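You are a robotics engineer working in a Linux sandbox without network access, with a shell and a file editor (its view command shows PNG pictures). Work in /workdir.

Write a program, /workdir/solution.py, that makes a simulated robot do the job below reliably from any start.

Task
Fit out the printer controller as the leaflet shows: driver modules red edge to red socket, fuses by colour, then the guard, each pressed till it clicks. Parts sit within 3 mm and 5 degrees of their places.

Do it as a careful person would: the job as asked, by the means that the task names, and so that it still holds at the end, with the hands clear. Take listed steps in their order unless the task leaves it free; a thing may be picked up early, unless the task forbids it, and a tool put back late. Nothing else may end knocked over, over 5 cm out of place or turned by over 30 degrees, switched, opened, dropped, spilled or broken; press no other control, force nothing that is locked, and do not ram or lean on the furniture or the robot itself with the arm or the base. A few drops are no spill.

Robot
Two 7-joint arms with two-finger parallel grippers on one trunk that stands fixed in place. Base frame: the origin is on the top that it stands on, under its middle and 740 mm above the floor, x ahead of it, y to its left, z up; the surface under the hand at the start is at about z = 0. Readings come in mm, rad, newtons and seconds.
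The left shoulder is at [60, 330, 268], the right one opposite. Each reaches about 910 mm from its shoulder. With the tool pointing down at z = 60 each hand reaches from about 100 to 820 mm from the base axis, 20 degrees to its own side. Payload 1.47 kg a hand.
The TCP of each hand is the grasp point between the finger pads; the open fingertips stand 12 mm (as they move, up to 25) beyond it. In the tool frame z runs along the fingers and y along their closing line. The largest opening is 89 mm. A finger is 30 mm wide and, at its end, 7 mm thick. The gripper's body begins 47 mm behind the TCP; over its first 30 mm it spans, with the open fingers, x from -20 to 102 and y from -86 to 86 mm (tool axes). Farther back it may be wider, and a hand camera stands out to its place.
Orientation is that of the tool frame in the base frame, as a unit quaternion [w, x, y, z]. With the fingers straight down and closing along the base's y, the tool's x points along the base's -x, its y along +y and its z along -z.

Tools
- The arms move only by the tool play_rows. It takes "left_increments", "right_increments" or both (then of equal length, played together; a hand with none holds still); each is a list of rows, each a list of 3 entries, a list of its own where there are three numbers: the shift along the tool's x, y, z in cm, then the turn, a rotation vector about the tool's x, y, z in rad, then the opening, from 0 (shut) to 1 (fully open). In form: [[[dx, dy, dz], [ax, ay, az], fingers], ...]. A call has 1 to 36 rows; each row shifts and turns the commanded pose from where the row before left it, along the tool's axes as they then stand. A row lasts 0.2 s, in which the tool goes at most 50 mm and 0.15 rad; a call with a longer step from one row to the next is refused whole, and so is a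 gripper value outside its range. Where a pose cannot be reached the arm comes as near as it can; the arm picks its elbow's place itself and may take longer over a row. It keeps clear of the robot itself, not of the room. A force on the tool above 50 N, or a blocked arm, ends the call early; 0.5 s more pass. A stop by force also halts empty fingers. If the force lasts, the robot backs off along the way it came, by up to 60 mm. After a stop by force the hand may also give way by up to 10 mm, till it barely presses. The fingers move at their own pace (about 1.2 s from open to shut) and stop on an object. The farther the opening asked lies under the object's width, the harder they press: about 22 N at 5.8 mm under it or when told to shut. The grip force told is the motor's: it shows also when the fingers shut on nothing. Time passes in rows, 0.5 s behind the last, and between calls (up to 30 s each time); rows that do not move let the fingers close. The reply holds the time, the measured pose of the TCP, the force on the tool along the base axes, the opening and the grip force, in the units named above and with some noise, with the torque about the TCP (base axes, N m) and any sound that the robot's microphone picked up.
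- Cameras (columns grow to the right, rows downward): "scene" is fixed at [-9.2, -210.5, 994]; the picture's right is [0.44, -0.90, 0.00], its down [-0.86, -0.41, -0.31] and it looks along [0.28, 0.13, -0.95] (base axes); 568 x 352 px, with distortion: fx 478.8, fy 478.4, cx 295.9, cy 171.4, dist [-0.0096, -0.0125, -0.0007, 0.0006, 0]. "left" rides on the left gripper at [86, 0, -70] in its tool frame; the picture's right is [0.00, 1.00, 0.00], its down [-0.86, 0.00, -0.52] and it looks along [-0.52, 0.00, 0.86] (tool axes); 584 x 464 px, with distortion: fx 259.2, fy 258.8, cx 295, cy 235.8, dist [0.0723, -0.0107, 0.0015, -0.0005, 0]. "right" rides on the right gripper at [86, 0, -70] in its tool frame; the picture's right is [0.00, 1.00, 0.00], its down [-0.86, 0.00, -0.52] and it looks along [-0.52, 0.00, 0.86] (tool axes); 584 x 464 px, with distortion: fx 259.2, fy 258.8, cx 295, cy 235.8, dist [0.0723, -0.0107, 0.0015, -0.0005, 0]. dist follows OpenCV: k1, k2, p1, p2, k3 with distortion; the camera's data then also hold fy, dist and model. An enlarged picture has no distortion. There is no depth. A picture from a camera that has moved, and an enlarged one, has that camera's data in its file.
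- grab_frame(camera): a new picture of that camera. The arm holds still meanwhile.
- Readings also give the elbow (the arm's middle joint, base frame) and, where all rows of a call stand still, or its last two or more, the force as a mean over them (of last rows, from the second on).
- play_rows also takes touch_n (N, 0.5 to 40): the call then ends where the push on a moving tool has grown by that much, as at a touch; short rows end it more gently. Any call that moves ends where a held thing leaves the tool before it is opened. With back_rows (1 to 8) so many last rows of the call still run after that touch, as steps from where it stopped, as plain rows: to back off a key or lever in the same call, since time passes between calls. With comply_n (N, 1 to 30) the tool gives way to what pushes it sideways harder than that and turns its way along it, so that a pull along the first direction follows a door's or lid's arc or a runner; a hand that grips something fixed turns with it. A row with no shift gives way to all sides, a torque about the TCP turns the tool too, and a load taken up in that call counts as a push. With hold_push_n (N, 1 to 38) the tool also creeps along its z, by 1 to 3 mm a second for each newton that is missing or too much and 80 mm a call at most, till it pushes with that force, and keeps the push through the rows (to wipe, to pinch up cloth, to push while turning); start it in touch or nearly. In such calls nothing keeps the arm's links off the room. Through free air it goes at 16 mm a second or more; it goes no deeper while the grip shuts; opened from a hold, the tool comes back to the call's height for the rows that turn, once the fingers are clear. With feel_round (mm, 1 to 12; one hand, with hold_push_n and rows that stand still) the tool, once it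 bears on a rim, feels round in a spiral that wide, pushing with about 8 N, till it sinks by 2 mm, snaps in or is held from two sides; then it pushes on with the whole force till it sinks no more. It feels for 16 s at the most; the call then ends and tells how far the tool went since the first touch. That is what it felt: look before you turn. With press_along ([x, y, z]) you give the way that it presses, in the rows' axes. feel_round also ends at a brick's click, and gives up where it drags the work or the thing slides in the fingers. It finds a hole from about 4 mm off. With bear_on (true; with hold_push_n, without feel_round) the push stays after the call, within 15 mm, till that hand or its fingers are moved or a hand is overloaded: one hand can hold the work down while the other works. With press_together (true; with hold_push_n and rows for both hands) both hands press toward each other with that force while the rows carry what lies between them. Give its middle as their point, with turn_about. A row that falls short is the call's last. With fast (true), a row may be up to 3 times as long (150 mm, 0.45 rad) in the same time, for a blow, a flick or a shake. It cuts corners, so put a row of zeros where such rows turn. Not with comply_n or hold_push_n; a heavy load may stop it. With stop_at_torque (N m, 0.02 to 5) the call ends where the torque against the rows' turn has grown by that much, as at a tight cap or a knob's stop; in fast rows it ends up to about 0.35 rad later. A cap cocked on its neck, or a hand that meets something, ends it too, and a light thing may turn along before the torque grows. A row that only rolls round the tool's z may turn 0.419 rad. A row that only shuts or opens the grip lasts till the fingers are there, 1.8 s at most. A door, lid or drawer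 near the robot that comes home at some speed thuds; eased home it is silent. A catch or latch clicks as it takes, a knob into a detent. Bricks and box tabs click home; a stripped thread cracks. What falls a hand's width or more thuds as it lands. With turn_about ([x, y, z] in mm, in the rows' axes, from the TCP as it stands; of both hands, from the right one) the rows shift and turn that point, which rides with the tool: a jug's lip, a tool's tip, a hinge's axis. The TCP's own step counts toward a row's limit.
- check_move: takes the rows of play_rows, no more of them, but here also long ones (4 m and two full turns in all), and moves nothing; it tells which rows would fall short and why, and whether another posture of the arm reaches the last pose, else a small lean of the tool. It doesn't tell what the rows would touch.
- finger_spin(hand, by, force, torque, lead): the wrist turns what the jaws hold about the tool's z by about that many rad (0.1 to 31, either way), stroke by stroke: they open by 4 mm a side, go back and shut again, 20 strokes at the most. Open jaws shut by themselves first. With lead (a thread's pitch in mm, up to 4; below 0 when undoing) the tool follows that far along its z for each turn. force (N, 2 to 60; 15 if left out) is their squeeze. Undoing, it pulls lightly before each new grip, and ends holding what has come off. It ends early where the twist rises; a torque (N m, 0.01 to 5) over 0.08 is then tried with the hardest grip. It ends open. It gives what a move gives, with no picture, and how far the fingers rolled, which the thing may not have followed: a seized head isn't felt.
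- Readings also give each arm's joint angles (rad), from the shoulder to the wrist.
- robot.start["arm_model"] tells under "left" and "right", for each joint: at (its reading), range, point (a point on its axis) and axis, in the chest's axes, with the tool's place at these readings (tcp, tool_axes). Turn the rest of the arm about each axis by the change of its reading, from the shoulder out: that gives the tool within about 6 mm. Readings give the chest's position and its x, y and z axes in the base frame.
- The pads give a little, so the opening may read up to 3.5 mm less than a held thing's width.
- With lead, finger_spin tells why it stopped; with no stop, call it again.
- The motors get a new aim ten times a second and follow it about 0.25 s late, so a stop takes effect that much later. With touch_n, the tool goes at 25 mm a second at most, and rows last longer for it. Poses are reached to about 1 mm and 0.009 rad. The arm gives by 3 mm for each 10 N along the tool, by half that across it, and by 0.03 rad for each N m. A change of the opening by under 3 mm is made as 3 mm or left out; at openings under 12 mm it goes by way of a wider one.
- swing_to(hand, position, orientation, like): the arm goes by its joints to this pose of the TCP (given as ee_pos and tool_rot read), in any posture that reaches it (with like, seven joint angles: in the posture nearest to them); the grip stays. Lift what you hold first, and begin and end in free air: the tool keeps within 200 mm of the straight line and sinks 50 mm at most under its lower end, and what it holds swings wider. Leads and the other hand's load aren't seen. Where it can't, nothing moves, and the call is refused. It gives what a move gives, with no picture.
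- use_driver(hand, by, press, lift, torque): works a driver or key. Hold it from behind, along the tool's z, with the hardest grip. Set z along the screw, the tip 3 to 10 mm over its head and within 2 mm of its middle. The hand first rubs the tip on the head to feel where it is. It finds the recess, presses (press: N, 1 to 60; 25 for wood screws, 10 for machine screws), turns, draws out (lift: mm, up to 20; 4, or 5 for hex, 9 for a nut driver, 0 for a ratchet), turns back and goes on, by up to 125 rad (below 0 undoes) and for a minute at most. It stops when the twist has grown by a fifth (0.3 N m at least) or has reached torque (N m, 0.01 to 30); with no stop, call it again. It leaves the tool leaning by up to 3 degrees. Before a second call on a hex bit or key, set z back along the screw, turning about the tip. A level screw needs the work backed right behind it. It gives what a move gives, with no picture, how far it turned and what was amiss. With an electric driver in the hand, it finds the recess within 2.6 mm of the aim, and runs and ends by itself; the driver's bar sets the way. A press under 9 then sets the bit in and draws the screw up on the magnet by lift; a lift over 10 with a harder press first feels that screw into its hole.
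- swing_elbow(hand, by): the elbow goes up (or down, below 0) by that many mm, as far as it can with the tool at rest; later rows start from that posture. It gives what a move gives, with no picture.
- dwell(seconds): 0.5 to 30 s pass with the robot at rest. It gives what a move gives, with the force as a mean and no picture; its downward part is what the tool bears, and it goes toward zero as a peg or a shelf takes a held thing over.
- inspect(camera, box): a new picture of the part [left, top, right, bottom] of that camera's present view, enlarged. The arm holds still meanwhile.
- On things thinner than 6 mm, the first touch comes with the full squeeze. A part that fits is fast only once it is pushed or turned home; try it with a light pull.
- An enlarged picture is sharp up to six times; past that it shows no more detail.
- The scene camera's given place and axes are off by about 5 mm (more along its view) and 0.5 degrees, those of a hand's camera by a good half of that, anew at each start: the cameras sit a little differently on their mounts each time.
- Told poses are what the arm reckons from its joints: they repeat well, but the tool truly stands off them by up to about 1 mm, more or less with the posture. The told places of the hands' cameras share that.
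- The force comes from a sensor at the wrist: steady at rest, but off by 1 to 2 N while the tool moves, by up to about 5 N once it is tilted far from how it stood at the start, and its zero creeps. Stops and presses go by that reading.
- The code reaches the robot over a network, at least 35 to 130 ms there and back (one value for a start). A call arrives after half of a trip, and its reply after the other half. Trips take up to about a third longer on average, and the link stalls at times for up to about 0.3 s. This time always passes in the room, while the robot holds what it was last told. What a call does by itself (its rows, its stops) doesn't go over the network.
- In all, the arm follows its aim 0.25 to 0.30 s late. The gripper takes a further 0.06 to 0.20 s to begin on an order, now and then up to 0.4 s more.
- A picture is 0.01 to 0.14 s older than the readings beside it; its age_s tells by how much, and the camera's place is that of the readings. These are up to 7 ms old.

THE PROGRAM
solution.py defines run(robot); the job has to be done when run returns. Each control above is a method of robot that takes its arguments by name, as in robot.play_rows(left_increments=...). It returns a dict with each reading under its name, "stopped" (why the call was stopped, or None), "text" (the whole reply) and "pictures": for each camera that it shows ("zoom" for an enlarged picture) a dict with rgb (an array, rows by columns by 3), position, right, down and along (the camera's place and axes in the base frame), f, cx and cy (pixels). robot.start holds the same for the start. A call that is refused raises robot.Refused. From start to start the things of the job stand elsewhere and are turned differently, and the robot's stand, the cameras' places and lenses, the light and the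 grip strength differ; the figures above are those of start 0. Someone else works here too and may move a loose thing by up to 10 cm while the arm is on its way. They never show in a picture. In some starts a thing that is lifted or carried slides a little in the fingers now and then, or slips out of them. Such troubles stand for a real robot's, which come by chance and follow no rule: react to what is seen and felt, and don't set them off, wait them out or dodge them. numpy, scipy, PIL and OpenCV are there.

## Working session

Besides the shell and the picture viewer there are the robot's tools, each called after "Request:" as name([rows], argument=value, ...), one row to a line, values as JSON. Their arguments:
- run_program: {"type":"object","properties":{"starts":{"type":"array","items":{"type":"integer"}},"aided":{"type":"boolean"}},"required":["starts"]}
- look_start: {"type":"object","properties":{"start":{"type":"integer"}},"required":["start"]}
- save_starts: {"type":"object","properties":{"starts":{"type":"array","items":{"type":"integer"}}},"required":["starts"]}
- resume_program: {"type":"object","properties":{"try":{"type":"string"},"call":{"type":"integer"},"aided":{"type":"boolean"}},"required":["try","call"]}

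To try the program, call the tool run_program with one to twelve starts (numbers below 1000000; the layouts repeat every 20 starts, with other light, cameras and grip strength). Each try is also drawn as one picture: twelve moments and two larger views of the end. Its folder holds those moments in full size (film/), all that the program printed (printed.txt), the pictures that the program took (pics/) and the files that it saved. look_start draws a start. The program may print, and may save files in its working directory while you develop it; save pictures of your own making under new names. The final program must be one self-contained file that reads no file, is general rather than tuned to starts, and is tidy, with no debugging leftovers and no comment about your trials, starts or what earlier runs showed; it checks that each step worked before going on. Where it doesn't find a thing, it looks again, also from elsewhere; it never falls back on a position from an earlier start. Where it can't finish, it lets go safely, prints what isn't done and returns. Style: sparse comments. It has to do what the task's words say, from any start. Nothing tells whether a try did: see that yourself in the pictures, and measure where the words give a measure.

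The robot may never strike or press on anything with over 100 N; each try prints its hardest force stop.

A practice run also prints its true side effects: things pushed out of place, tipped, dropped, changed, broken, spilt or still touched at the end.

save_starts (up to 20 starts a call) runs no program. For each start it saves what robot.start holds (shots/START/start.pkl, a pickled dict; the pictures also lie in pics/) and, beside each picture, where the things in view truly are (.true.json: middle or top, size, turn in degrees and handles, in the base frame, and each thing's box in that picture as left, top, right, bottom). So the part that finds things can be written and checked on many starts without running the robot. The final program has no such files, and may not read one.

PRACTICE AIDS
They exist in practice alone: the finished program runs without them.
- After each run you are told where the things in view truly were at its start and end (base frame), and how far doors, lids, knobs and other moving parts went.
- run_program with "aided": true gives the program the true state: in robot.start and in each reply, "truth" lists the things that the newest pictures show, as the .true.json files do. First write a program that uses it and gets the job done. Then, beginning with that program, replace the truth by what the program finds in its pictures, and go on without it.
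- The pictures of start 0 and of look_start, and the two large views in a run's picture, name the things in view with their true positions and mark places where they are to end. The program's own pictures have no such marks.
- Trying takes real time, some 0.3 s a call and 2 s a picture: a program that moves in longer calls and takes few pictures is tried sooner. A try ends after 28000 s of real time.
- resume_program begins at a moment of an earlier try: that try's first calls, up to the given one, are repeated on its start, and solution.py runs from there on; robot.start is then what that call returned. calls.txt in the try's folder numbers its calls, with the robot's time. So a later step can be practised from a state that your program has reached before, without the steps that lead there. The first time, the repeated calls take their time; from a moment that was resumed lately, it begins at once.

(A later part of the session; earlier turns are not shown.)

```bash
cd /workdir/dev; cat p4_arm.py p5_task.py
```

```text
# ---------------------------------------------------------------- arms

DOWN = np.diag([-1.0, 1, -1])
LENS, SIGHT = np.array([86.0, 0, -70]), unit(np.array([-0.518, 0, 0.8555]))
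MOUNT = pose(np.c_[Y, np.cross(SIGHT, Y), SIGHT], LENS)
WIDEST = 88.9
# Joint angles: elbow up and wrist straight; the right arm with its shoulder turned out of the left hand's way.
HOME, ASIDE = (0, -0.6, 0, 2.1, 0, 1.7, 0), (0.9, -1.16, -0.96, 1.87, -0.95, 1.97, -0.96)


def fingertip(width):
    """How far the fingertips stand beyond the TCP."""
    return (55 ** 2 - (width / 2 - 9) ** 2) ** 0.5 - 29.5


def finger_boxes(width, opening):
    """The room that the fingers take up between two openings."""
    tip = fingertip(width)
    return np.array([box for side in (-1, 1) for box in (
        [0, side * ((width + opening) / 4 + 3.5), tip - 19, 15, (opening - width) / 4 + 3.5, 19],
        [0, side * (opening / 2 + 11), tip - 27, 9, 4.5, 20])])


def hand_boxes(width, opening):
    return np.vstack([finger_boxes(width, opening), [0, 0, -41, 24, opening / 2 + 46, 37],
                      [62, 0, -76, 42, 30, 17], [0, 0, -165, 52, 58, 88]])


def sight_boxes(width):
    """What the hand's own camera sees of the hand."""
    return np.vstack([finger_boxes(width, width)] + [[0, side * (width / 2 + 27), -44, 19, 19, 34] for side in (-1, 1)])


class Arm:
    def __init__(self, robot, side):
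        self.robot, self.side, self.sign = robot, side, 1 if side == "left" else -1
        self.shoulder = np.array([60, 330 * self.sign, 268])
        self.mount, self.gains, self.opening, self.clicks, self.middle = MOUNT, None, WIDEST, 0, 0.0
        self.read(robot.start)
        self.aim = self.pose

    def read(self, reply):
        self.stopped = reply.get("stopped")
        value = {key[len(self.side) + 1:]: reply[key] for key in reply if key.startswith(self.side + "_")}
        self.pose = pose(Rotation.from_quat(np.roll(value["tool_rot"], -1)).as_matrix(), value["ee_pos"])
        self.width, self.force, self.joints = value["width"], np.array(value["wrist_force"]), value["joint angles"]
        self.clicks += "snap" in str(reply.get("heard"))

    @property
    def gripping(self):
        return self.width > self.opening + 1.5

    @property
    def twisted(self):
        return self.pose[2, 2] < -0.95 and (self.joints[5] < 0.15 or max(np.abs(self.joints)[[2, 4]]) > 1.4)

    def heading(self, points):
        out = points - self.shoulder
        return np.arctan2(out[..., 1], out[..., 0])

    def posture(self, tools):
        """The tool's lean as a rotation vector, and its twist: 0 with the camera away from the shoulder."""
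        lean = align(-Z, tools[..., :3, 2])
        side = np.einsum("...ji,...j->...i", lean, tools[..., :3, 0])
        twist = np.arctan2(side[..., 1], side[..., 0]) - self.heading(tools[..., :3, 3])
        return turn_vector(lean), (twist + np.pi) % (2 * np.pi) - np.pi

    def flips(self, tools):
        """Whether the tool leans so far away from the shoulder that the wrist would flip over."""
        out = (tools[:, :3, 3] - self.shoulder) * (1, 1, 0)
        along, across = np.sum(tools[:, :3, 2] * unit(out), 1), np.cross(tools[:, :3, 2], unit(out))[:, 2]
        return along - np.abs(across) > (norm(out, axis=1) - 300) / 400 + 0.1

    def tool(self, points, twist, lean=0 * Z):
        return pose(turn(lean) @ turn(np.multiply.outer(self.heading(points) + twist + np.pi, Z)) @ DOWN, points)

    def wrists(self, tools):
        """Where the wrist is: it stands out towards the shoulder."""
        back = tools[:, :3, 3] - 247 * tools[:, :3, 2]
        inward = unit((self.shoulder - back) * (1, 1, 0))
        return back + 76 * np.einsum("nij,nj->ni", align(-Z, tools[:, :3, 2]), inward)

    def cramped(self, tools):
        """From 0 to 1, how near the elbow comes to being fully folded."""
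        return ramp(norm(self.wrists(tools) - self.shoulder, axis=1), 105, 75)

    def clearance(self, tools, boxes, obstacles, cap=3.0):
        """As clearance, with the wrist."""
        wrists = pose(tools[:, :3, :3], self.wrists(tools))
        return np.minimum(clearance(tools, boxes, obstacles, cap),
                          clearance(wrists, np.array([[0, 0, 0, 48, 48, 48.0]]), obstacles, cap))

    def rows(self, goals, step, swing):
        rows, T = [], self.aim
        for goal in goals:
            way, spin = goal[:3, 3] - T[:3, 3], turn_vector(T[:3, :3].T @ goal[:3, :3])
            n = int(max(norm(way) / step, norm(spin) / swing)) + 1
            for k in range(n):
                R = T[:3, :3] @ turn(spin * k / n)
                rows.append([(way @ R / n / 10).tolist(), (spin / n).tolist(), self.opening / WIDEST])
            T = goal
        return rows

    def still(self, count):
        return [[[0, 0, 0], [0, 0, 0], self.opening / WIDEST]] * count

    def play(self, rows, **options):
        for k in range(0, len(rows), 36):
            self.read(self.robot.play_rows(**{self.side + "_increments": rows[k:k + 36]}, **options))
            if self.stopped:
                break
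        return not self.stopped

    def move(self, *goals, step=40, swing=0.14, **options):
        """Plays rows through the goals. The aim follows the pose that the robot was told to hold."""
        start = self.aim
        self.play(self.rows(goals, step, swing) + self.still(2), **options)
        self.aim = goals[-1]
        if self.stopped:
            way = unit(goals[-1][:3, 3] - start[:3, 3])
            self.aim = shift(way * (way @ (self.pose - self.aim)[:3, 3])) @ self.aim
        off, turned = apart(self.aim, self.pose)
        astray = (off > 1.8 or turned > 0.9) and (self.stopped or norm(self.force) < 6)
        if astray or "the measured one" in str(self.stopped):
            self.aim = self.pose
        return not self.stopped and off < 9

    def bear(self, force, rest):
        """Steps the aim till the tool pushes down that hard and nothing pushes it aside. `rest` is the free reading."""
        for _ in range(14):
            felt = self.force - rest
            if abs(felt[2] - force) < 0.6 + 0.05 * force and norm(felt[:2]) < 2 + 0.1 * force:
                break
            step = np.r_[np.clip(felt[:2] / 9, -0.6, 0.6), np.clip((felt[2] - force) / 2.8, -1.6, 3)]
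            self.move(shift(step) @ self.aim, step=1)

    def feel_round(self):
        self.play(self.still(10), hold_push_n=20, feel_round=2.5, press_along=(-self.aim[2, :3]).tolist())
        self.aim = self.pose

    def jaws(self, opening):
        self.opening = float(np.clip(opening, 0, WIDEST))
        return self.play(self.still(4))

    def tool_at(self, joints):
        model, T = self.robot.start["arm_model"][self.side], shift(self.robot.start["chest position"])
        for axis, point, change in zip(model["axis"], model["point"], joints - model["at"]):
            T = T @ shift(point) @ pose(turn(np.multiply(axis, change))) @ inv(shift(point))
        return T @ pose(np.transpose(model["tool_axes"]), model["tcp"])

    def swing(self, posture):
        """Goes into a posture by the joints, in short swings high above the table."""
        for joints in np.linspace(self.joints, posture, 6)[1:]:
            T = self.tool_at(joints)
            if T[2, 3] > 300:
                with contextlib.suppress(self.robot.Refused):
                    self.read(self.robot.swing_to(
                        hand=self.side, position=T[:3, 3].tolist(), like=joints.tolist(),
                        orientation=np.roll(Rotation.from_matrix(T[:3, :3]).as_quat(), 1).tolist()))
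        self.aim = self.pose

    def reaches(self, *goals):
        reply = self.robot.check_move(**{self.side + "_increments": self.rows(goals, 400, 0.8)})
        return not reply.get(self.side + " hand would fall short")

    def zoom(self, point, span):
        """An enlarged picture that spans about that many mm round the point."""
        eye = self.pose @ self.mount
        q = apply(inv(eye), point)
        size = np.array([584, 464])
        half = np.clip(span / 2 / q[2] * 259 / 232, 1 / 6, 0.84) * size / 2
        flat = q[:2] / q[2]
        middle = np.clip(flat * (1 + 0.07 * min(flat @ flat, 1.5)) * 259 + size / 2, half, size - half)
        box = np.r_[middle - half, middle + half].round().astype(int).tolist()
        picture = self.robot.inspect(camera=self.side, box=box)["pictures"]["zoom"]
        if self.gains is None:
            self.gains = balance(View(picture, eye, 1, []))
        return View(picture, eye, self.gains, [(self.pose, sight_boxes(self.width))])


def calibrate(tools, sightings):
    """The camera's mount and the controller's pose, from its poses as seen from several tool poses."""
    points = grid((-60, 60), (-30, 30), (0, 9))
    first = tools[0] @ MOUNT @ sightings[0]

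    def unpack(x):
        return MOUNT @ pose(turn(x[3:6] / 100), x[:3]), nudge(first, x[6:] / (1, 1, 1, 100, 100, 100), 0 * Z)

    def misses(x):
        mount, T = unpack(x)
        gaps = [apply(at @ mount @ seen, points) - apply(T, points) for at, seen in zip(tools, sightings)]
        return np.r_[np.ravel(gaps) / 0.5, x[:3] / 3, x[3:6] / 1.2, (T - LYING[CONTROLLER])[2] * (300, 300, 0, 3)]

    fit = least_squares(misses, np.zeros(12), loss="soft_l1")
    return *unpack(fit.x), np.sqrt(np.mean(fit.fun[:-10] ** 2)) / 2


# ---------------------------------------------------------------- grips

Grip = collections.namedtuple("Grip", "hold opening pose")


@functools.cache
def grips(model, index):
    """For one of the model's holds: poses of the part in the tool frame, and how poor each grip is."""
    hold = model.holds[index]
    tip, spins = fingertip(hold.size[hold.axis]), turn(np.outer(rad(np.arange(0, 360, 5)), Y))
    turns = np.concatenate([spins, HALF_TURN[:3, :3] @ spins]) @ align(EYE[hold.axis], Y)
    offsets = grid((-15, -12, -9, -5, 0, 5, 9, 12, 15), [0], tip - np.arange(-5, 11, 0.75))
    face = grid(*[[0] if k == hold.axis else np.linspace(-0.45, 0.45, 8) for k in range(3)]) * hold.size
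    face = (face @ turns.transpose(0, 2, 1))[:, None] + offsets[:, None]
    patch = ramp(np.minimum(15 - np.abs(face[..., 0]), tip - face[..., 2]), 0, 2.2).mean(-1)
    poses = pose(turns[:, None], offsets - (turns @ hold.centre)[:, None])
    costs = hold.cost + 1.5 * (1 - patch) ** 2 + 0.002 * offsets[:, 0] ** 2 + 0.01 * (tip - offsets[:, 2])
    return poses[patch > 0.18], costs[patch > 0.18]


def backed_off(tools, by):
    """The tool poses moved as nearly upwards as the plane of the pads allows."""
    closing = tools[..., :3, 1]
    return shift(unit(Z - closing * closing[..., 2:]) * by) @ tools


def centred(T, hold, middle):
    """A part's pose in the tool frame after the jaws have squared it and brought it to their middle."""
    axis = T[:3, hold.axis]
    T = nudge(T, np.r_[0, 0, 0, turn_vector(align(axis, Y * np.sign(axis[1])))], hold.centre)
    return shift(Y * (middle - apply(T, hold.centre)[1])) @ T


def levelled(T, hold):
    """A part's pose with a hold's axis made level, where it nearly is: the jaws will square it."""
    axis = T[:3, hold.axis]
    return nudge(T, np.r_[0, 0, 0, turn_vector(align(axis, axis * (1, 1, abs(axis[2]) > 0.14)))], hold.centre)


# ---------------------------------------------------------------- the job

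class Trouble(Exception):
    """Something is not as planned or as last seen."""


STATIONS = {"left": [(270, 0, -120), (330, 250, 0), (330, -160, 0), (520, 230, 0), (400, 60, 90), (240, 180, -90)],
            "right": [(300, -190, 60), (260, -90, -30), (290, -400, 150), (330, -520, 0), (400, -380, -60)]}
SPOTS = {"left": grid(np.arange(300, 481, 45), np.arange(150, 421, 45), [0]),
         "right": grid(np.arange(240, 421, 45), np.arange(-600, -350, 45), [0])}
PARKING = {"left": (260, 600, 340), "right": (230, -660, 340)}


class Scene:
    """What is known of the table, and how an arm moves over it and looks at it."""

    def __init__(self, robot):
        self.left, self.right = Arm(robot, "left"), Arm(robot, "right")
        self.arm, self.big, self.loose, self.fitted, self.held = self.right, {}, [], {}, None

    def things(self):
        return [*self.big.values(), *self.loose, *self.fitted.values()]

    def obstacles(self, without=None):
        return [TABLE] + [(t.pose, t.model.bulk) for t in self.things() if t is not without]

    def sights(self, views, thing=None):
        """The views with all other things in the way."""
        shapes = [t.shape for t in self.things() + [self.held] if t and t is not thing]
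        return [view.past(shapes) for view in views]

    def missing(self):
        """The models of the parts for the arm at work that are not accounted for."""
        models = collections.Counter(model for model, _ in STEPS if (model is GUARD) == (self.arm is self.right))
        return list(models - collections.Counter(thing.model for thing in self.things() + [self.held] if thing))

    def route(self, start, goal, load=None):
        """Tool poses that lead from over one pose to over another, above all that stands on the table."""
        arm, share = self.arm, np.linspace(0, 1, 25)
        (lean, twist), (last_lean, last_twist) = arm.posture(start), arm.posture(goal)
        points = start[:3, 3] + np.outer(share, (goal - start)[:3, 3])
        # The way bends round the arm's own shoulder: what fell there would be out of reach.
        out = (points - arm.shoulder) * (1, 1, 0)
        radii = norm(out, axis=1)
        least = np.minimum(np.minimum(radii[0] + 400 * share, radii[-1] + 400 * share[::-1]), 220)
        line = arm.tool(points + unit(out) * np.maximum(least - radii, 0)[:, None],
                        twist + share * (last_twist - twist), lean + np.outer(share, last_lean - lean))
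        hand = hand_boxes(0, arm.opening + 10)
        load = load or self.held
        low = lowest(line, hand)
        if load:
            low = np.minimum(low, lowest(line @ load.local, load.model.bulk))
        floors = np.array([55, 95, 140, 200, 290] if LEAFLET in self.big else [290])
        ways = raised(line, np.maximum(floors[:, None] - low, 0))
        tools, obstacles = ways.reshape(-1, 4, 4), [thing.shape for thing in self.big.values()]
        gaps = arm.clearance(tools, hand, obstacles, 15)
        if load:
            gaps = np.minimum(gaps, clearance(tools @ load.local, load.model.bulk, obstacles, 15))
        levels = ((gaps < 14).reshape(len(floors), -1).T * np.arange(1, len(floors) + 1)).max(1)
        if levels.max() < len(floors):
            return list(ways[maximum_filter1d(levels, 7), np.arange(len(line))][::3])
        return None

    def go(self, *goals, **options):
        if not self.arm.move(*goals, **options):
            raise Trouble(f"the {self.arm.side} arm was stopped: {self.arm.stopped or 'out of reach'}")

    def untwist(self):
        """Brings a wrist that has flipped over back to its usual posture, high above the table."""
        arm = self.arm
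        if arm.twisted:
            high = shift((340, 280 * arm.sign, 400) - arm.aim[:3, 3]) @ arm.aim
            for way in ([raised(arm.aim, 400 - arm.aim[2, 3])], self.route(arm.aim, high)):
                if way and arm.reaches(*way):
                    self.go(*way)
                    return arm.swing(HOME)

    def travel(self, goal):
        """Goes to the goal, feeling its way where that lies low. False if there is no way there."""
        self.untwist()
        way = self.route(self.arm.aim, goal)
        if not way or not self.arm.reaches(*way, goal):
            return False
        self.go(*way, step=30 if self.held else 45)
        if apart(way[-1], goal)[0] > 0.5:
            self.go(goal, step=5, touch_n=5)
        return True

    def park(self):
        arm, spot = self.arm, np.array(PARKING[self.arm.side], float)
        if not self.held:
            arm.opening = WIDEST
        if not any(self.travel(arm.tool(spot, twist * arm.sign)) for twist in rad([-90, 0, 90])):
            raise Trouble(f"the {arm.side} arm cannot get out of the way")
        if arm is self.right:
            arm.swing(ASIDE)

    def use(self, arm):
        if arm is not self.arm:
            self.park()
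            self.arm = arm
            if arm is self.right:
                arm.swing(HOME)

    def glimpses(self, point, span, thing=None, distance=215):
        """Pictures of a point from one side after another."""
        arm, shapes = self.arm, [t.shape for t in self.things() if t is not thing]
        if not self.held:
            arm.opening = WIDEST
        inward, count = unit((SPOTS[arm.side].mean(0) - point) * (1, 1, 0)), 0
        for aside, twist in itertools.product((0, 70), rad([-95, 10, 110, -45, 60, -140, 145]) * arm.sign):
            goal = arm.tool(point + aside * inward, twist) @ shift(-LENS - SIGHT * distance)
            way = unit(apply(goal, LENS) - point)
            seen = first_hit((point + 10 * way)[None], way[None], shapes)[0] > distance
            room = arm.clearance(goal[None], hand_boxes(0, arm.opening), self.obstacles(), 10)[0] > 8
            if count < 7 and seen and room and norm(goal[:2, 3] - arm.shoulder[:2]) > 175 and self.travel(goal):
                count += 1
                yield arm.zoom(point, span)

    def overviews(self):
        """Wide pictures from one station after another, once the big things have been found in them."""
        arm, views = self.arm, []
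        unseen = [CONTROLLER, LEAFLET, BOARD] if arm is self.left else [CONTROLLER]
        for x, y, twist in STATIONS[arm.side]:
            if self.travel(arm.tool(np.array([x, y, 330.0]), rad(twist))):
                views += [arm.zoom((x, y + side * arm.sign, 0), 380) for side in (130, -150)]
                for model in list(unseen):
                    others = [thing.shape for thing in self.big.values() if thing.model not in unseen]
                    T, share, score = locate(model, [view.past(others) for view in views])
                    if share > 0.45 and score > 13:
                        known = self.big.setdefault(model, Thing(model, T))
                        if max(apart(known.pose, T)) > 2.5:
                            known.pose = T
                        unseen.remove(model)
                # The guard, lying on the controller, washes out its colours.
                if not unseen or arm is self.right and len(views) > 4:
                    yield views
        if unseen:
            raise Trouble(f"the {unseen[0].name} is not to be seen")

    def sight_controller(self, view):
        controller = self.big[CONTROLLER]
        views = self.sights([view], controller)
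        T = climb(CONTROLLER, controller.pose, views, UPRIGHT * (2, 2, 2, 0, 0, 0.015))[0]
        T = refit(CONTROLLER, T, views, UPRIGHT * (1, 1, 2, 0, 0, 0.01), 0.75, 4,
                  reaches=(4, 3, 2, 1.3, 0.8, 0.5), free=UPRIGHT)[0]
        return fit_edges(CONTROLLER, T, views, (1, 0.7, 0.5, 0.5, 0.5))

    def calibrate(self):
        """Finds how the hand's camera sits on its mount by looking at the controller from several sides."""
        next(self.overviews())
        arm, controller, tools, sightings = self.arm, self.big[CONTROLLER], [], []
        for view in self.glimpses(controller.centre, 170, controller):
            T, share = self.sight_controller(view)
            if share > 0.6:
                tools.append(arm.pose)
                sightings.append(inv(view.pose) @ T)
            if len(tools) >= 3:
                mount, T, scatter = calibrate(tools, sightings)
                if scatter < 0.15 * len(tools):
                    arm.mount, controller.pose = mount, T
                    return
        raise Trouble("the controller does not look the same from all sides")

    def coloured(self):
        """The known shapes whose colours could be taken for a part's."""
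        prints = {CONTROLLER: grown(CONTROLLER.solid[2:], 2), LEAFLET: np.array([[0, 165, -45, 216, 140, 51.0]])}
        return [(t.pose, prints.get(t.model, grown(t.model.solid, 2)))
                for t in self.things() + [self.held] if t and t.model is not BOARD]

    def patches(self, views, colours):
        """The places of the blobs in the pictures, the largest first."""
        ground = [TABLE, self.big[BOARD].shape, self.big[CONTROLLER].shape]
        known = self.coloured() + [(t.pose, grown(t.model.solid, 8)) for t in self.big.values() if not colours]
        blobs = [blob for view in views for blob in view.blobs(colours, known, ground)]
        return [point for _, point in sorted(blobs, key=lambda blob: -blob[0])]

    def examine(self, near):
        """Measures the part that lies near a point and adds it to the loose ones."""
        views, models = [], self.missing()
        for view in self.glimpses(near, 1.15 * max(model.span for model in models)):
            views += self.sights([view])
            if len(views) < 2:
                continue
            seen = spots(views, {model.colour for model in models}, near, self.coloured())
            finds = {model: find_part(model, seen[model.colour], views) for model in models if model.colour in seen}
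            if not finds and len(views) > 2:
                return False
            model = max(finds, key=lambda model: merit(finds[model]), default=None)
            if model and finds[model][1] > max(0.9 - 0.1 * len(views), 0.4):
                self.loose.append(Thing(model, finds[model][0]))
                return True
        return False

    def survey(self, model):
        """Forgets the loose parts and finds them anew, looking on till one of the model is among them."""
        self.loose, visited, close = [], [], []
        colours = ["orange"] if model is GUARD else ["blue", "gold", "red"]
        for wide in self.overviews():
            # A module on its head shows little colour from afar, so plain specks get a closer look.
            seen = self.patches(wide[-2:], colours)
            for point in self.patches(wide[-2:], []):
                if all(norm(point - other) > 25 for other in seen):
                    seen.append(point)
                    close.append(self.arm.zoom(point, 100))
            while self.missing() and len(visited) < 25:
                points = [point for point in self.patches(wide + close, colours)
                          if all(norm(point - other) > 9 for other in visited)]
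                if not points:
                    break
                visited.append(points[0])
                self.examine(points[0])
            if any(thing.model is model for thing in self.loose):
                return
```

```bash
cd /workdir/dev; cat p3_vis.py; cat t_88.py; cat t_common.py; cat x7.py x6.py x_common.py x_res.py x12.py
```

```text
# ---------------------------------------------------------------- vision

def ramp(value, low, high):
    return np.clip((value - low) / (high - low), 0, 1)


def colours(rgb):
    """How much each pixel looks like each colour, from 0 to 1. The table counts as neutral grey."""
    r, g, b = cv2.split(cv2.GaussianBlur(rgb, (0, 0), 1.0))

    def over(p, q):
        return (p - q) / (p + q + 10)

    warm, yellow = over(r, g), over(g, b)
    low, high = np.minimum(np.minimum(r, g), b), np.maximum(np.maximum(r, g), b)
    return {"blue": ramp(over(b, r), 0.1, 0.22) * ramp(over(b, g), 0.04, 0.12),
            "gold": ramp(yellow, 0.3, 0.42) * ramp(warm, 0.35, 0.27) * ramp(warm, -0.03, 0.04),
            "red": ramp(warm, 0.18, 0.3) * ramp(yellow - 0.15 * warm, 0.16, 0.06),
            "green": ramp(over(g, np.maximum(r, b)), 0.06, 0.16),
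            "orange": ramp(warm, 0.24, 0.32) * ramp(yellow, 0.08, 0.18),
            "wood": ramp(over(r, b), 0.12, 0.2) * ramp(yellow, 0.42, 0.34) * ramp(warm, 0.28, 0.22),
            "plain": ramp(over(high, low), 0.27, 0.17),
            "paper": ramp(over(r, b), 0.025, 0.05) * ramp(over(high, low), 0.18, 0.13) * ramp(low, 45, 65),
            "light": high / np.median(high)}


def balance(view):
    """Gains that make the table, the largest plain surface, neutral."""
    plain = view.rgb[(view.colour["plain"] > 0.9) & (view.colour["light"] > 0.6)]
    return 1 / np.median(plain / (plain.mean(1, keepdims=True) + 0.01), 0)


class View:
    """An enlarged picture, its camera's pose, and the shapes that stand in the way of sight."""

    def __init__(self, picture, camera, gains, screens):
        self.pose, self.f, self.middle = camera, picture["f"], np.array([picture["cx"], picture["cy"]])
        self.rgb = (picture["rgb"] * gains).astype(np.float32)
        self.size = np.array(self.rgb.shape[1::-1])
        self.soft = cv2.GaussianBlur(np.sqrt(self.rgb / 255), (0, 0), 0.8)
        self.colour = colours(self.rgb)
        self.screens, self.maps, self.depth, self.slack = list(screens), None, None, 0

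    @property
    def eye(self):
        return self.pose[:3, 3]

    def past(self, shapes, slack=0):
        """The same view with more in the way, and with colours counted up to `slack` mm off."""
        view = copy.copy(self)
        view.screens, view.maps, view.slack = self.screens + list(shapes), None, slack
        return view

    def project(self, points):
        q = (points - self.eye) @ self.pose[:3, :3]
        return q[..., :2] / np.maximum(q[..., 2:], 1) * self.f + self.middle

    def ray(self, pixels):
        flat = (np.asarray(pixels, float) - self.middle) / self.f
        return unit(np.concatenate([flat, np.ones_like(flat[..., :1])], -1) @ self.pose[:3, :3].T)

    def inside(self, pixels, margin=0):
        return ((pixels >= margin) & (pixels <= self.size - 1 - margin)).all(-1)

    def clear(self, points):
        ways = unit(self.eye - points)
        return first_hit(points, ways, self.screens) > norm(points - self.eye, axis=1)

    def uncovered(self, shapes, depth=np.inf):
        """1 for each pixel in which none of the shapes lies nearer than `depth`, else 0."""
        rows, columns = np.arange(2, self.size[1], 4), np.arange(2, self.size[0], 4)
        rays = self.ray(grid(rows, columns)[:, ::-1])
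        free = first_hit(np.tile(self.eye, (len(rays), 1)), rays, shapes) >= depth
        return cv2.resize(free.reshape(len(rows), -1).astype(np.float32), tuple(self.size))

    def paint_maps(self, depth):
        """Per paint, the evidence of each pixel; none where something nearer than `depth` hides it."""
        if self.maps is None:
            c, scale, self.depth = self.colour, self.f / depth, depth
            dark = ramp(c["light"], 0.75, 0.5)
            maps = {k: 2 * c[k] - 1 for k in ("blue", "gold", "red", "orange", "wood", "paper")}
            maps.update({"not " + k: -3 * c[k] for k in ("green", "wood", "paper")})
            maps["green"] = c["green"] - 0.2
            maps["black"] = c["plain"] * (0.3 + 1.2 * dark) - 0.8
            maps["grey"] = c["plain"] * (1.1 - 0.3 * dark) - 0.8
            maps["pins"] = np.minimum(1, 3.5 * cv2.GaussianBlur(c["gold"], (0, 0), 0.8 * scale)) - 0.5
            free, reach = self.uncovered(self.screens, depth), np.ones([2 * round(self.slack * scale) + 1] * 2)
            stack = [cv2.dilate(cv2.GaussianBlur(maps[k], (0, 0), max(0.7, 0.3 * scale)), reach) * free
                     for k in PAINTS]
            self.maps = np.pad(np.stack(stack), ((0, 1), (1, 1), (1, 1)))
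        return self.maps

    def contrast(self):
        """How much each pixel stands out from plain surroundings."""
        around = cv2.medianBlur(self.rgb.clip(0, 255).astype(np.uint8), 61).astype(np.float32)
        return colours(around)["plain"] * ramp(np.abs(self.rgb - around).max(2) / (around.max(2) + 10), 0.25, 0.45)

    def blobs(self, colours, known, ground):
        """Areas and places of the patches that the known shapes do not explain: of these colours, or of any."""
        free = self.uncovered(known)
        masks, least, gap = ([self.colour[name] for name in colours], 8, 3) if colours else ([self.contrast()], 180, 7)
        for mask in masks:
            mask = cv2.morphologyEx((mask * free > 0.5).astype(np.uint8), cv2.MORPH_CLOSE, np.ones((gap, gap)))
            _, _, stats, middles = cv2.connectedComponentsWithStats(mask)
            rays = self.ray(middles[1:])
            runs = first_hit(np.tile(self.eye, (len(rays), 1)), rays, ground) - 10
            areas = stats[1:, cv2.CC_STAT_AREA] * (runs / self.f) ** 2
            yield from (blob for blob in zip(areas, self.eye + rays * runs[:, None]) if least < blob[0] < 2500)


def spots(views, colours, near, known):
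    """For each colour that all the views see round `near`, the point where they see most of it."""
    steps, frees, found = grid(*[np.arange(-18, 19, 2)] * 3), [view.uncovered(known) for view in views], {}
    for colour in colours:
        votes = np.exp(-(steps ** 2).sum(1) / 900)
        for view, free in zip(views, frees):
            blurred = cv2.GaussianBlur(view.colour[colour] * free, (0, 0), 3.5 * view.f / norm(near - view.eye))
            votes = votes * cv2.remap(blurred, view.project(near + steps)[None].astype(np.float32), None, 1)[0]
        if votes.max() > 0.04 ** len(views):
            found[colour] = near + steps[votes.argmax()]
    return found


def paint_score(model, poses, views):
    total = np.zeros(len(poses))
    for view in views:
        local = (inv(view.pose) @ poses).astype(np.float32)
        centres = local[:, :3, :3] @ model.centre + local[:, :3, 3]
        maps = view.paint_maps(np.median(norm(centres, axis=1)))
        area = np.ones(len(poses)) if len(model.marks) else (view.depth / norm(centres, axis=1)) ** 2
        ways = np.einsum("nji,nj->ni", local[:, :3, :3], unit(centres))
        for k in range(0, len(poses), 500):
            part, seen = local[k:k + 500], model.seen_from(ways[k:k + 500])
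            q = seen[..., :3] @ part[:, :3, :3].transpose(0, 2, 1) + part[:, None, :3, 3]
            at = np.clip(q[..., :2] / np.maximum(q[..., 2:], 1) * view.f + view.middle + 1.5, 0, view.size + 1)
            at = at.astype(int)
            total[k:k + 500] += area[k:k + 500] * maps[seen[..., 3].astype(int), at[..., 1], at[..., 0]].sum(1)
    return total * model.grain


def climb(model, T, views, spread, rounds=7, count=120):
    """The pose near T whose paints agree best with the pictures. Rows of `spread` are search steps."""
    for k in range(rounds):
        steps = rng.normal(size=(count, len(spread))) @ spread * 0.72 ** k
        steps[0] = 0
        scores = paint_score(model, nudge(T, steps, model.centre), views)
        T = nudge(T, steps[np.argsort(-scores)[:count // 12]].mean(0), model.centre)
    return T, paint_score(model, T[None], views)[0]


def edge_matches(model, T, view, reach):
    """Model edge points, the picture's edges within `reach` mm of them, and how many were sought."""
    points, along = model.contour(apply(inv(T), view.eye), reach)
    world = apply(T, points)
    scale = view.f / norm(apply(T, model.centre) - view.eye)
    span = max(2, round(reach * scale))
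    at = view.project(world)
    way = view.project(world + along @ T[:3, :3].T) - at
    ok = view.inside(at, span + 3) & (norm(way, axis=1) > 0.3 * scale) & view.clear(world)
    points, at, way = points[ok], at[ok], unit(way[ok])
    normal = way[:, ::-1] * (-1, 1)
    if not len(at):
        return points, at, normal, 0
    steps = np.arange(-span - 2, span + 3)
    profile = 0
    for slide in (-0.25 * scale, 0, 0.25 * scale):
        where = (at[:, None] + steps[:, None] * normal[:, None] + slide * way[:, None]).astype(np.float32)
        profile = profile + cv2.remap(view.soft, where, None, cv2.INTER_LINEAR) / 3
    slope = norm(profile[:, 2:] - profile[:, :-2], axis=2) / 2
    peak = (slope[:, 1:-1] >= slope[:, 2:]) & (slope[:, 1:-1] > slope[:, :-2])
    best = (np.minimum(slope[:, 1:-1], 0.05) * peak * np.exp(-1.5 * (steps[2:-2] / span) ** 2)).argmax(1)
    rows = np.arange(len(best))
    before, top, after = (slope[rows, best + k] for k in range(3))
    offset = steps[2:-2][best] + 0.5 * (before - after) / np.minimum(before - 2 * top + after, -1e-6)
    ok = (top > 0.012) & peak[rows, best]
    return points[ok], (at + offset[:, None] * normal)[ok], normal[ok], len(at)


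def fit_edges(model, T, views, reaches=(1.2, 0.8, 0.6, 0.4, 0.3), free=np.eye(6), firmness=1e-3):
    """T refined on the pictures' edges, and the share of the model's edges that they bear out."""
    start = T
    for reach in reaches:
        matches = [edge_matches(model, T, view, reach) for view in views]
        for _ in range(3):
            rows, misses, pixel = [], [], []
            for view, (points, at, normal, _) in zip(views, matches):
                world = apply(T, points)
                across = unit(np.cross(view.ray(at), view.ray(at + normal[:, ::-1] * (1, -1))))
                rows.append(np.c_[across, np.cross(world - apply(T, model.centre), across)] @ free.T)
                misses.append(((view.eye - world) * across).sum(1))
                pixel.append(norm(world - view.eye, axis=1) / view.f)
            rows, misses, pixel = map(np.concatenate, (rows, misses, pixel))
            weights = 1 / (1 + (3 * misses / reach) ** 2) ** 2
            drift = np.r_[apply(T, model.centre) - apply(start, model.centre),
                          turn_vector(T[:3, :3] @ start[:3, :3].T)]
            prior = free * (firmness * np.array([1, 1, 1, 100, 100, 100]))
            step = np.linalg.solve((rows.T * weights) @ rows + prior @ free.T,
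                                   (rows.T * weights) @ misses - prior @ drift)
            T = nudge(T, step @ free, model.centre)
    sought = sum(match[3] for match in matches)
    return T, (np.abs(misses) < 0.06 + 0.7 * pixel).sum() / max(sought, 60)


def search_steps(model, T, view, size):
    depth = unit(apply(T, model.centre) - view.eye)
    return np.vstack([np.diag([1.3, 1.3, 1.3, 0.12, 0.12, 0.12]), [*(5 * depth), 0, 0, 0]]) * size


def settle(model, T, views, size=1.0):
    """A part's pose near T and its share of edges."""
    T = climb(model, T, views, search_steps(model, T, views[0], size))[0]
    T = fit_edges(model, T, views, np.geomspace(model.span / 50, 0.5, model.span // 15))[0]
    return T, np.mean([fit_edges(model, T, [view], (0.5, 0.3), firmness=5)[1] for view in views])


def way_round(model, T, views):
    """T or T after half a turn, whichever the paints bear out, and its paint score."""
    both = np.stack([T, T @ HALF_TURN])
    scores = paint_score(model, both, views)
    return both[scores.argmax()], scores.max() / len(views)


def distinct(poses, scores, count, gap):
    """The best poses that lie more than that many mm or degrees apart."""
    chosen = []
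    for k in np.argsort(-scores)[:400]:
        if len(chosen) < count and all(max(apart(poses[k], other)) > gap for other in chosen):
            chosen.append(poses[k])
    return chosen


def find_part(model, near, views):
    """The pose, share of edges and paint score of a part in any attitude whose colour is seen at `near`."""
    across, pull = 0.01 * EYE, 0.01 * model.attitudes @ model.centre
    for view in views:
        way = unit(near - view.eye)
        seen = model.seen_from(way @ model.attitudes)
        own = seen[..., 3:] == PAINTS.index(model.colour)
        middles = ((seen[..., :3] * own).sum(1) + model.centre) / (own.sum(1) + 1)
        flat = EYE - np.outer(way, way)
        across, pull = across + flat, pull + np.einsum("nij,nj->ni", model.attitudes, middles) @ flat
    poses = pose(model.attitudes, near - pull @ inv(across))
    chosen = distinct(poses, paint_score(model, poses, [view.past([], 0.8) for view in views]), 12, 28)
    rough = [climb(model, T, views, search_steps(model, T, views[0], 1.2), 5, 96) for T in chosen]
    rough.sort(key=lambda found: -found[1])
    finds = []
    for k in range(8):
        if k < 5 or 0.4 < max(finds, key=merit)[1] < 0.8:
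            T, share = settle(model, rough[k % len(rough)][0] if k < 5 else max(finds, key=merit)[0], views, 0.6)
            T, score = way_round(model, T, views)
            finds.append((T, share, score))
    return max(finds, key=merit)


def merit(found):
    return found[1] * max(found[2], 0) ** 0.5


def refit(model, T, views, spread, enough=0.85, tries=8, **options):
    """fit_edges from T and, while that falls short, from poses round it."""
    best = T, -1
    for k in range(tries):
        start = nudge(T, rng.normal(size=len(spread)) @ spread * min(k, 1), model.centre)
        best = max(best, fit_edges(model, start, views, **options), key=lambda fit: fit[1])
        if best[1] >= enough:
            break
    return best


def track(model, T, views, slides):
    """A part's pose near T and its share of edges. It may have moved by some of the steps in `slides`."""
    best = fit_edges(model, T, views, firmness=5)
    for size in (0.3, 0.6, 1, 2):
        if best[1] < 0.78:
            found = fit_edges(model, climb(model, T, views, slides * size, 5, 72)[0], views, firmness=5)
            best = found if found[1] > best[1] + 0.07 else best
    return best


LEVEL, UPRIGHT = np.eye(6)[[0, 1, 5]], np.eye(6)[[0, 1, 2, 5]]


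def locate(model, views):
    """Where a big thing lies on the table: its pose, its share of edges and its paint score."""
    turns = turn(np.outer(rad(np.arange(0, 360, 9)), Z))
    poses = pose(turns[:, None], grid(np.arange(120, 620, 14), np.arange(-480, 360, 14), [0])).reshape(-1, 4, 4)
    poses = poses @ LYING[model]
    rough = distinct(poses, paint_score(model, poses, [view.past([], 7) for view in views]), 10, 30)
    spread = LEVEL * (1, 1, 0, 0, 0, 0.01)
    near = [view.past([], 2.5) for view in views]
    rough = [climb(model, climb(model, T, near, 8 * spread)[0], views, 2 * spread, 4) for T in rough]
    rough.sort(key=lambda found: -found[1])
    fits = [(*refit(model, T, views, 1.5 * spread, 0.7, reaches=(5, 3, 2, 1.5, 1), free=LEVEL), score)
            for T, score in rough[:4]]
    return max(fits, key=merit)
from t_common import *
run='036_start88'
j=scene_of(run,'plan41',Job) if os.path.exists(f'../runs/{run}/plan41.pkl') else None
print(sorted(os.path.basename(f) for f in glob.glob(f'../runs/{run}/plan*'))[:20])
m=BLUE_MODULE; hold=m.holds[2]; c=j.big[CONTROLLER]
ims=[]
for i in (43,44,45,47,48,49):
    r,p=load(run,i); v=rv(j,run,i); tool=toolpose(r)
    tr=[t for t in r['truth'] if 'blue driver' in t['name']]; t=min(tr,key=lambda t:norm(np.array(t['centre'])-tool[:3,3]))
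    seat=c.pose@shift(SOCKETS[0]); R=inv(tool)[:3,:3]@seat[:3,:3]
    base=centred(pose(R,np.array([-0.5,0,23.7])-R@hold.centre),hold,0); y=tool[:3,1]; res=[]
    for a in range(-24,25,4):
        for dz in (-3,-1.5,0,1.5):
            T=nudge(tool@base,np.r_[dz*tool[:3,2],rad(a)*y],hold.centre)
            T,s=fit_edges(m,T,[v],firmness=5); L=inv(tool)@T
            res.append((s,a,dz,np.degrees(turn_vector(L[:3,:3]@base[:3,:3].T)).round(1),apply(L,hold.centre).round(1),T))
    res.sort(key=lambda x:-x[0]); print(i,t['centre'],t['tilt'],[x for x in r['truth'] if 'controller' in x['name']][0]['centre'])
    for x in res[:3]: print('    ',round(x[0],2),*x[1:5],round(angle(x[5][:3,2],Z),1))
    ims.append(overlay(v,[(m,res[0][5])],2,0.2))
from PIL import Image
Image.fromarray(np.vstack([np.hstack([cv2.resize(x,(500,400)) for x in ims[k:k+3]]) for k in (0,3)])).save('../v/a.png')
import sys,glob,pickle,time,os
sys.path.insert(0,'/workdir/dev')
for _p in sorted(glob.glob('/workdir/dev/p[0-9]_*.py')): exec(compile(open(_p).read(),_p,'exec'))
from show import grid as mosaic, load
def L(s,name,k=0):
    f=sorted(glob.glob(f'/workdir/runs/00[56]_start{s}/*_{name}.pkl'))
    f=[x for x in f if not '005_start30' in x][k]
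    r=pickle.load(open(f,'rb')); return r,list(r['pictures'].values())[0]
def start_of(s): return pickle.load(open(sorted(glob.glob(f'/workdir/runs/00[56]_start{s}/start.pkl'))[-1],'rb'))
def overlay(v,items,up=1,crop=None):
    im=cv2.resize((255*(np.clip(v.rgb,0,255)/255.)**0.7).astype(np.uint8),None,fx=up,fy=up,interpolation=cv2.INTER_CUBIC)
    for m,T in items:
        P=apply(T,m.contour(apply(inv(T),v.eye))[0]); P=P[v.clear(P)]
        for x,y in (v.project(P)+.5)*up-.5:
            if abs(x)<5000 and abs(y)<5000: cv2.circle(im,(int(round(x)),int(round(y))),1,(0,255,255),-1)
    if crop: 
        h,w=im.shape[:2]; im=im[int(h*crop):int(h*(1-crop)),int(w*crop):int(w*(1-crop))]
    return np.ascontiguousarray(im)
exec(open('/workdir/dev/x_common.py').read())
def toolpose(r,side='left'): return pose(Rotation.from_quat(np.roll(r[side+'_tool_rot'],-1)).as_matrix(),r[side+'_ee_pos'])
def mkview(r,p=None,side='left',mount=MOUNT,gains=1.0):
    p=p or list(r['pictures'].values())[0]; T=toolpose(r,side)
    return View(p,T@mount,gains,[(T,sight_boxes(r[side+"_width"]))])
M0=MOUNT@pose(turn(rad([0.01,-0.21,0.14])),[-0.37,1.86,1.86])
MODELS={m.name:m for m in (CONTROLLER,BOARD,LEAFLET,GUARD,BLUE_MODULE,GOLD_MODULE,RED_FUSE,BLUE_FUSE)}
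class Fake:
    Refused=KeyError
    def __init__(s,start): s.start=start
def scene_of(run,name='state',cls=None):
    d=glob.glob(f'/workdir/runs/{run}*')[0]; st=pickle.load(open(f'{d}/{name}.pkl','rb'))
    j=(cls or Scene)(Fake(load(run,0)[0])); j.arm=j.left
    for n,T in st['big']: j.big[MODELS[n]]=Thing(MODELS[n],T)
    for a in (j.left,j.right): a.mount,a.gains=st['mounts'][a.side]
    j.found=[Thing(MODELS[n],T) for n,T in st['loose']]
    return j
def rv(j,run,i):
    r,p=load(run,i); a=j.left if r['camera']=='left' else j.right
    return mkview(r,p,a.side,a.mount,a.gains)
def truth_near(run,i,model,T):
    l=corners(model.bulk).reshape(-1,3); c=apply(T,(l.min(0)+l.max(0))/2)
    x=min([t for t in load(run,i)[0]['truth'] if 'driver' in t['name'] or 'fuse' in t['name'] or t['name']=='board guard'],key=lambda t:norm(c-t['centre']))
    good=x['name']==NAMES[model.name] and norm((c-x['centre'])-(0,0,.8))<1.8 and abs(angle(T[:3,2],Z)-x['tilt'])<3
    return good,f"{x['name']} {(c-x['centre']).round().astype(int).tolist()} {angle(T[:3,2],Z):.0f}/{x['tilt']}"
_run=run
def run(robot):
    import time
    r=Spy(robot); t0=time.time(); jobs=[]
    init=Job.__init__
    def keep_job(j,*a): init(j,*a); jobs.append(j)
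    Job.__init__=keep_job
    _run(r); j=jobs[0]
    state(j)
    print(f'{time.time()-t0:.0f}s real, {r.last["time"]:.0f}s sim, {_n[0]} pictures')
_tr=[]
def trace(cls,name,fmt=lambda a,r:''):
    f=getattr(cls,name)
    def g(self,*a,**k):
        import time
        t=time.time(); print(f'> {name} z#{_n[0]}',file=LOG)
        try: r=f(self,*a,**k)
        except Trouble as e:
            if not hasattr(e,'told'): _tr.append(str(e))
            if len(_tr)>3 and len(set(_tr[-4:]))==1 and 'seen' in _tr[-1]: print('ABORT',e); raise SystemExit
            if not hasattr(e,'told'): e.told=1; print(f'!!! TROUBLE in {name}: {e} z#{_n[0]-1}',file=LOG); state(self,f'trouble{_n[0]}')
            raise
        print(f'< {name} {time.time()-t:.0f}s {fmt(self,a,r)}',file=LOG); return r
    setattr(cls,name,g)
def spy_fn(name,fmt):
    f=globals()[name]
    def g(*a,**k):
        r=f(*a,**k); s=fmt(a,k,r)
        if s: print('   '+s+f' zoom#{_n[0]-1}',file=LOG)
        return r
    globals()[name]=g
_d=lambda a,f:f'{a[0].name} {f[1]:.2f} d={(apply(f[0],a[0].centre)-apply(a[1],a[0].centre)).round(2)} {apart(f[0],a[1])[1]:.1f}deg'
spy_fn('find_part',lambda a,k,f:f'find {a[0].name} {len(a[2])} {a[1].round()} {f[1]:.2f} {f[2]:.0f} tilt {angle(f[0][:3,2],Z):.0f}')
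spy_fn('refit',lambda a,k,f:'refit '+_d(a,f) if k.get('firmness')==3 else '')
spy_fn('track',lambda a,k,f:'track '+_d(a,f))
spy_fn('locate',lambda a,k,f:f'locate {a[0].name} {f[1]:.2f} {f[2]:.0f} {f[0][:3,3].round()}')
def fplan(j,a,r):
    state(j,f'plan{_n[0]}')
    if not r: return 'NONE'
    part,g,aim=r; l,t=j.arm.posture(part.pose@inv(g.pose))
    return f'{part.model.name} at {part.centre.round()} tilt {angle(part.pose[:3,2],Z):.0f} -> {aim[0]} axis {g.hold.axis} w {g.hold.size[g.hold.axis]} open {g.opening} lean {np.degrees(norm(l)):.0f} twist {np.degrees(t):.0f} hold at {apply(g.pose,g.hold.centre).round(1)} phi {angle(g.pose[:3,2],-Z):.0f}'
trace(Job,'plan',fplan)
for n in ('survey','pick','deliver','insert','stand_fuse','lay','calibrate','put_aside','secure','take','recover','use','drag'): trace(Job,n,lambda j,a,r:'')
trace(Job,'line_up',lambda j,a,r:f'miss {(r-j.held.pose)[:3,3].round(2)} {apart(r,j.held.pose)[1]:.1f}deg')
trace(Job,'check_held',lambda j,a,r:f'G {apply(j.held.local,j.course.grip.hold.centre).round(1)} turned {apart(j.held.local,j.course.grip.pose)[1]:.1f}')
trace(Job,'is_home',lambda j,a,r:f'{r} off {(j.fitted[a[0]].local[:3,3]-a[0]).round(2)} tilt {angle(j.fitted[a[0]].local[:3,2],Z):.1f}')
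_h=Job.height_over
def _ho(j,p):
    r=_h(j,p); print(f'   height {r:.2f}',file=LOG); return r
Job.height_over=_ho


import pickle
_n=[0]
LOG=open('log.txt','w',buffering=1) if __import__('os').getcwd()!='/workdir/dev' else __import__('sys').stdout
def keep(name,obj):
    pickle.dump(obj,open(f'{_n[0]:03d}_{name}.pkl','wb')); _n[0]+=1
class Spy:
    def __init__(s,robot): s.r=robot; s.start=robot.start; s.Refused=robot.Refused; s.truth={}; s.last=robot.start; s.n=0; s.seen={}
    def __getattr__(s,k):
        def f(**a):
            r=getattr(s.r,k)(**a); s.n+=1
            if k in('inspect','grab_frame'):
                keep('zoom',dict(s.last,**r,camera=a['camera'])); s.truth=r.get('truth')
                for t in s.truth or []: s.seen[(t['name'],tuple(t['centre']))]=t
            elif k!='check_move':
                s.last=r; side='left' if 'left_increments' in a or a.get('hand')=='left' else 'right'
                o={x:y for x,y in a.items() if 'increments' not in x}
                extra={k:v for k,v in r.items() if not k.startswith(('left','right','chest','truth','text','pictures','time','stopped','arm_model'))}
                print(f"[{s.n}] {side[0]} {len(a.get(side+'_increments',[]))} {o or ''} t={r['time']:.1f} p={r[side+'_ee_pos']} w={r[side+'_width']}/{r[side+'_grip_force']:.0f} F={r[side+'_wrist_force']} el={r[side+'_elbow'][2]:.0f} q={np.round(r[side+'_joint angles'],1).tolist()} {r['stopped'] or ''} {extra or ''}",file=LOG)
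            else:
                bad=[v for x,v in r.items() if 'fall short' in x and v]
                if bad: print(f'[{s.n}] check: {str(bad)[:200]}',file=LOG)
            return r
        return f
def show(T): return f"{T[:3,3].round(2)} r{np.degrees(turn_vector(T[:3,:3])).round(2)}"
def state(j,name='state'):
    f=lambda ts:[(t.model.name,t.pose) for t in ts]
    pickle.dump(dict(big=f(j.big.values()),loose=f(j.loose),fitted=f(j.fitted.values()),mounts={a.side:(a.mount,a.gains) for a in (j.left,j.right)}),open(name+'.pkl','wb'))
NAMES={'blue module':'blue driver module','gold module':'gold driver module','red fuse':'red blade fuse','blue fuse':'blue blade fuse','orange guard':'board guard','controller':'printer controller','board':'module board','leaflet':'controller leaflet'}
def compare(j,r):
    out=[]
    for t in j.things():
        c=apply(t.pose,corners(np.vstack([t.model.solid,t.model.glass]))).reshape(-1,3)
        l=corners(t.model.solid).reshape(-1,3); c=apply(t.pose,(l.min(0)+l.max(0))/2)
        if t.model is LEAFLET: c=apply(t.pose,[0,148.5,0])
        if t.model in (CONTROLLER,BOARD): c=t.centre
        cand=[x for x in r.seen.values() if x['name']==NAMES[t.model.name]]
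        if not cand: out.append(f'{t.model.name} ?'); continue
        x=min(cand,key=lambda x:norm(c-x['centre']))
        out.append(f"{t.model.name} {(c-x['centre']).round().astype(int).tolist()} {angle(t.pose[:3,2],Z):.0f}/{x['tilt']}")
    print('; '.join(out), '| missing',[m.name for m in j.missing()])
np.set_printoptions(suppress=True)

MODELS={m.name:m for m in (CONTROLLER,BOARD,LEAFLET,GUARD,BLUE_MODULE,GOLD_MODULE,RED_FUSE,BLUE_FUSE)}
def restore(r,path,side):
    st=pickle.load(open('/workdir/runs/'+path+'.pkl','rb')); j=Job(r); j.arm=getattr(j,side)
    for n,T in st['big']: j.big[MODELS[n]]=Thing(MODELS[n],T)
    for a in (j.left,j.right): a.mount,a.gains=st['mounts'][a.side]; a.opening=a.width; a.mount=MOUNT if np.allclose(a.mount,MOUNT) else a.mount
    j.loose=[Thing(MODELS[n],T) for n,T in st['loose']]
    c=j.big[CONTROLLER]
    for n,T in st['fitted']:
        seat=min([s for m,s in STEPS],key=lambda s:norm(apply(c.pose,s)-T[:3,3])); j.fitted[seat]=Thing(MODELS[n],T,c)
    return j


import re
def keepmap(j,robot,out,name):
    L=j.left
    for z in (85,140):
        for b in (20,55,80,100):
            u=np.array([np.cos(rad(b)),np.sin(rad(b)),0]); row=[]
            for h in range(-240,121,30):
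                Rm=turn(Z*(rad(h)+np.pi))@DOWN
                P=lambda r:pose(Rm,np.array([60,-330,z])+u*r)
                hs=np.linspace(-45,h,5)
                pre=[pose(turn(Z*(rad(a)+np.pi))@DOWN,(380,-50,200)) for a in hs[1:]]+[P(240)]
                rows=L.rows(pre,400,1.2); n=len(rows)
                rows=L.rows(pre+[P(r) for r in range(233,94,-7)],400,1.2)
                r=robot.check_move(left_increments=rows).get('left hand would fall short')
                if not r: row.append('  ok '); continue
                m=re.search(r'\(row (\d+): ([^;]*)',str(r)); k=int(m.group(1))
                row.append(f"{240-7*(k-n):4d}{'o' if 'other' in m.group(2) else 'b' if 'body' in m.group(2) else 'j' if 'joint' in m.group(2) else '?'}" if k>n else '  -- ')
            print(f'{name} z{z:3d} b{b:3d}',' '.join(row),file=out)
def run(robot):
    r=Spy(robot); j=restore(r,'034_start70/plan111','left'); out=open('map.txt','w',buffering=1)
    j.left.jaws(24); j.travel(j.left.tool(np.array([380.,0,300]),0))
    keepmap(j,robot,out,'old')
    j.right.swing((0.9,-1.16,-0.96,1.87,-0.95,1.97,-0.96)); print(j.right.joints,j.right.reply['right_elbow'],file=out)
    keepmap(j,robot,out,'new')
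    j.right.swing(ASIDE)
    print(j.fit(GOLD_MODULE,SOCKETS[3]))
    STEEPEST[SEAT]=-1
    opts=Job.options
    def only(self,part,seat,aim):
        for o in opts(self,part,seat,aim):
            if aim!=SLANT or part.model is GUARD or angle(o[2].pose[:3,2],-Z)>19: yield o
    Job.options=only
    print(j.fit(RED_FUSE,HOLDERS[0]),j.fit(BLUE_FUSE,HOLDERS[1]))
    STEEPEST[SEAT]=6
    j.right.swing((0.9,-1.16,-0.96,1.87,-0.95,1.97,-0.96))
    print(j.fit(GUARD,GUARD_SEAT)); j.finish()
```

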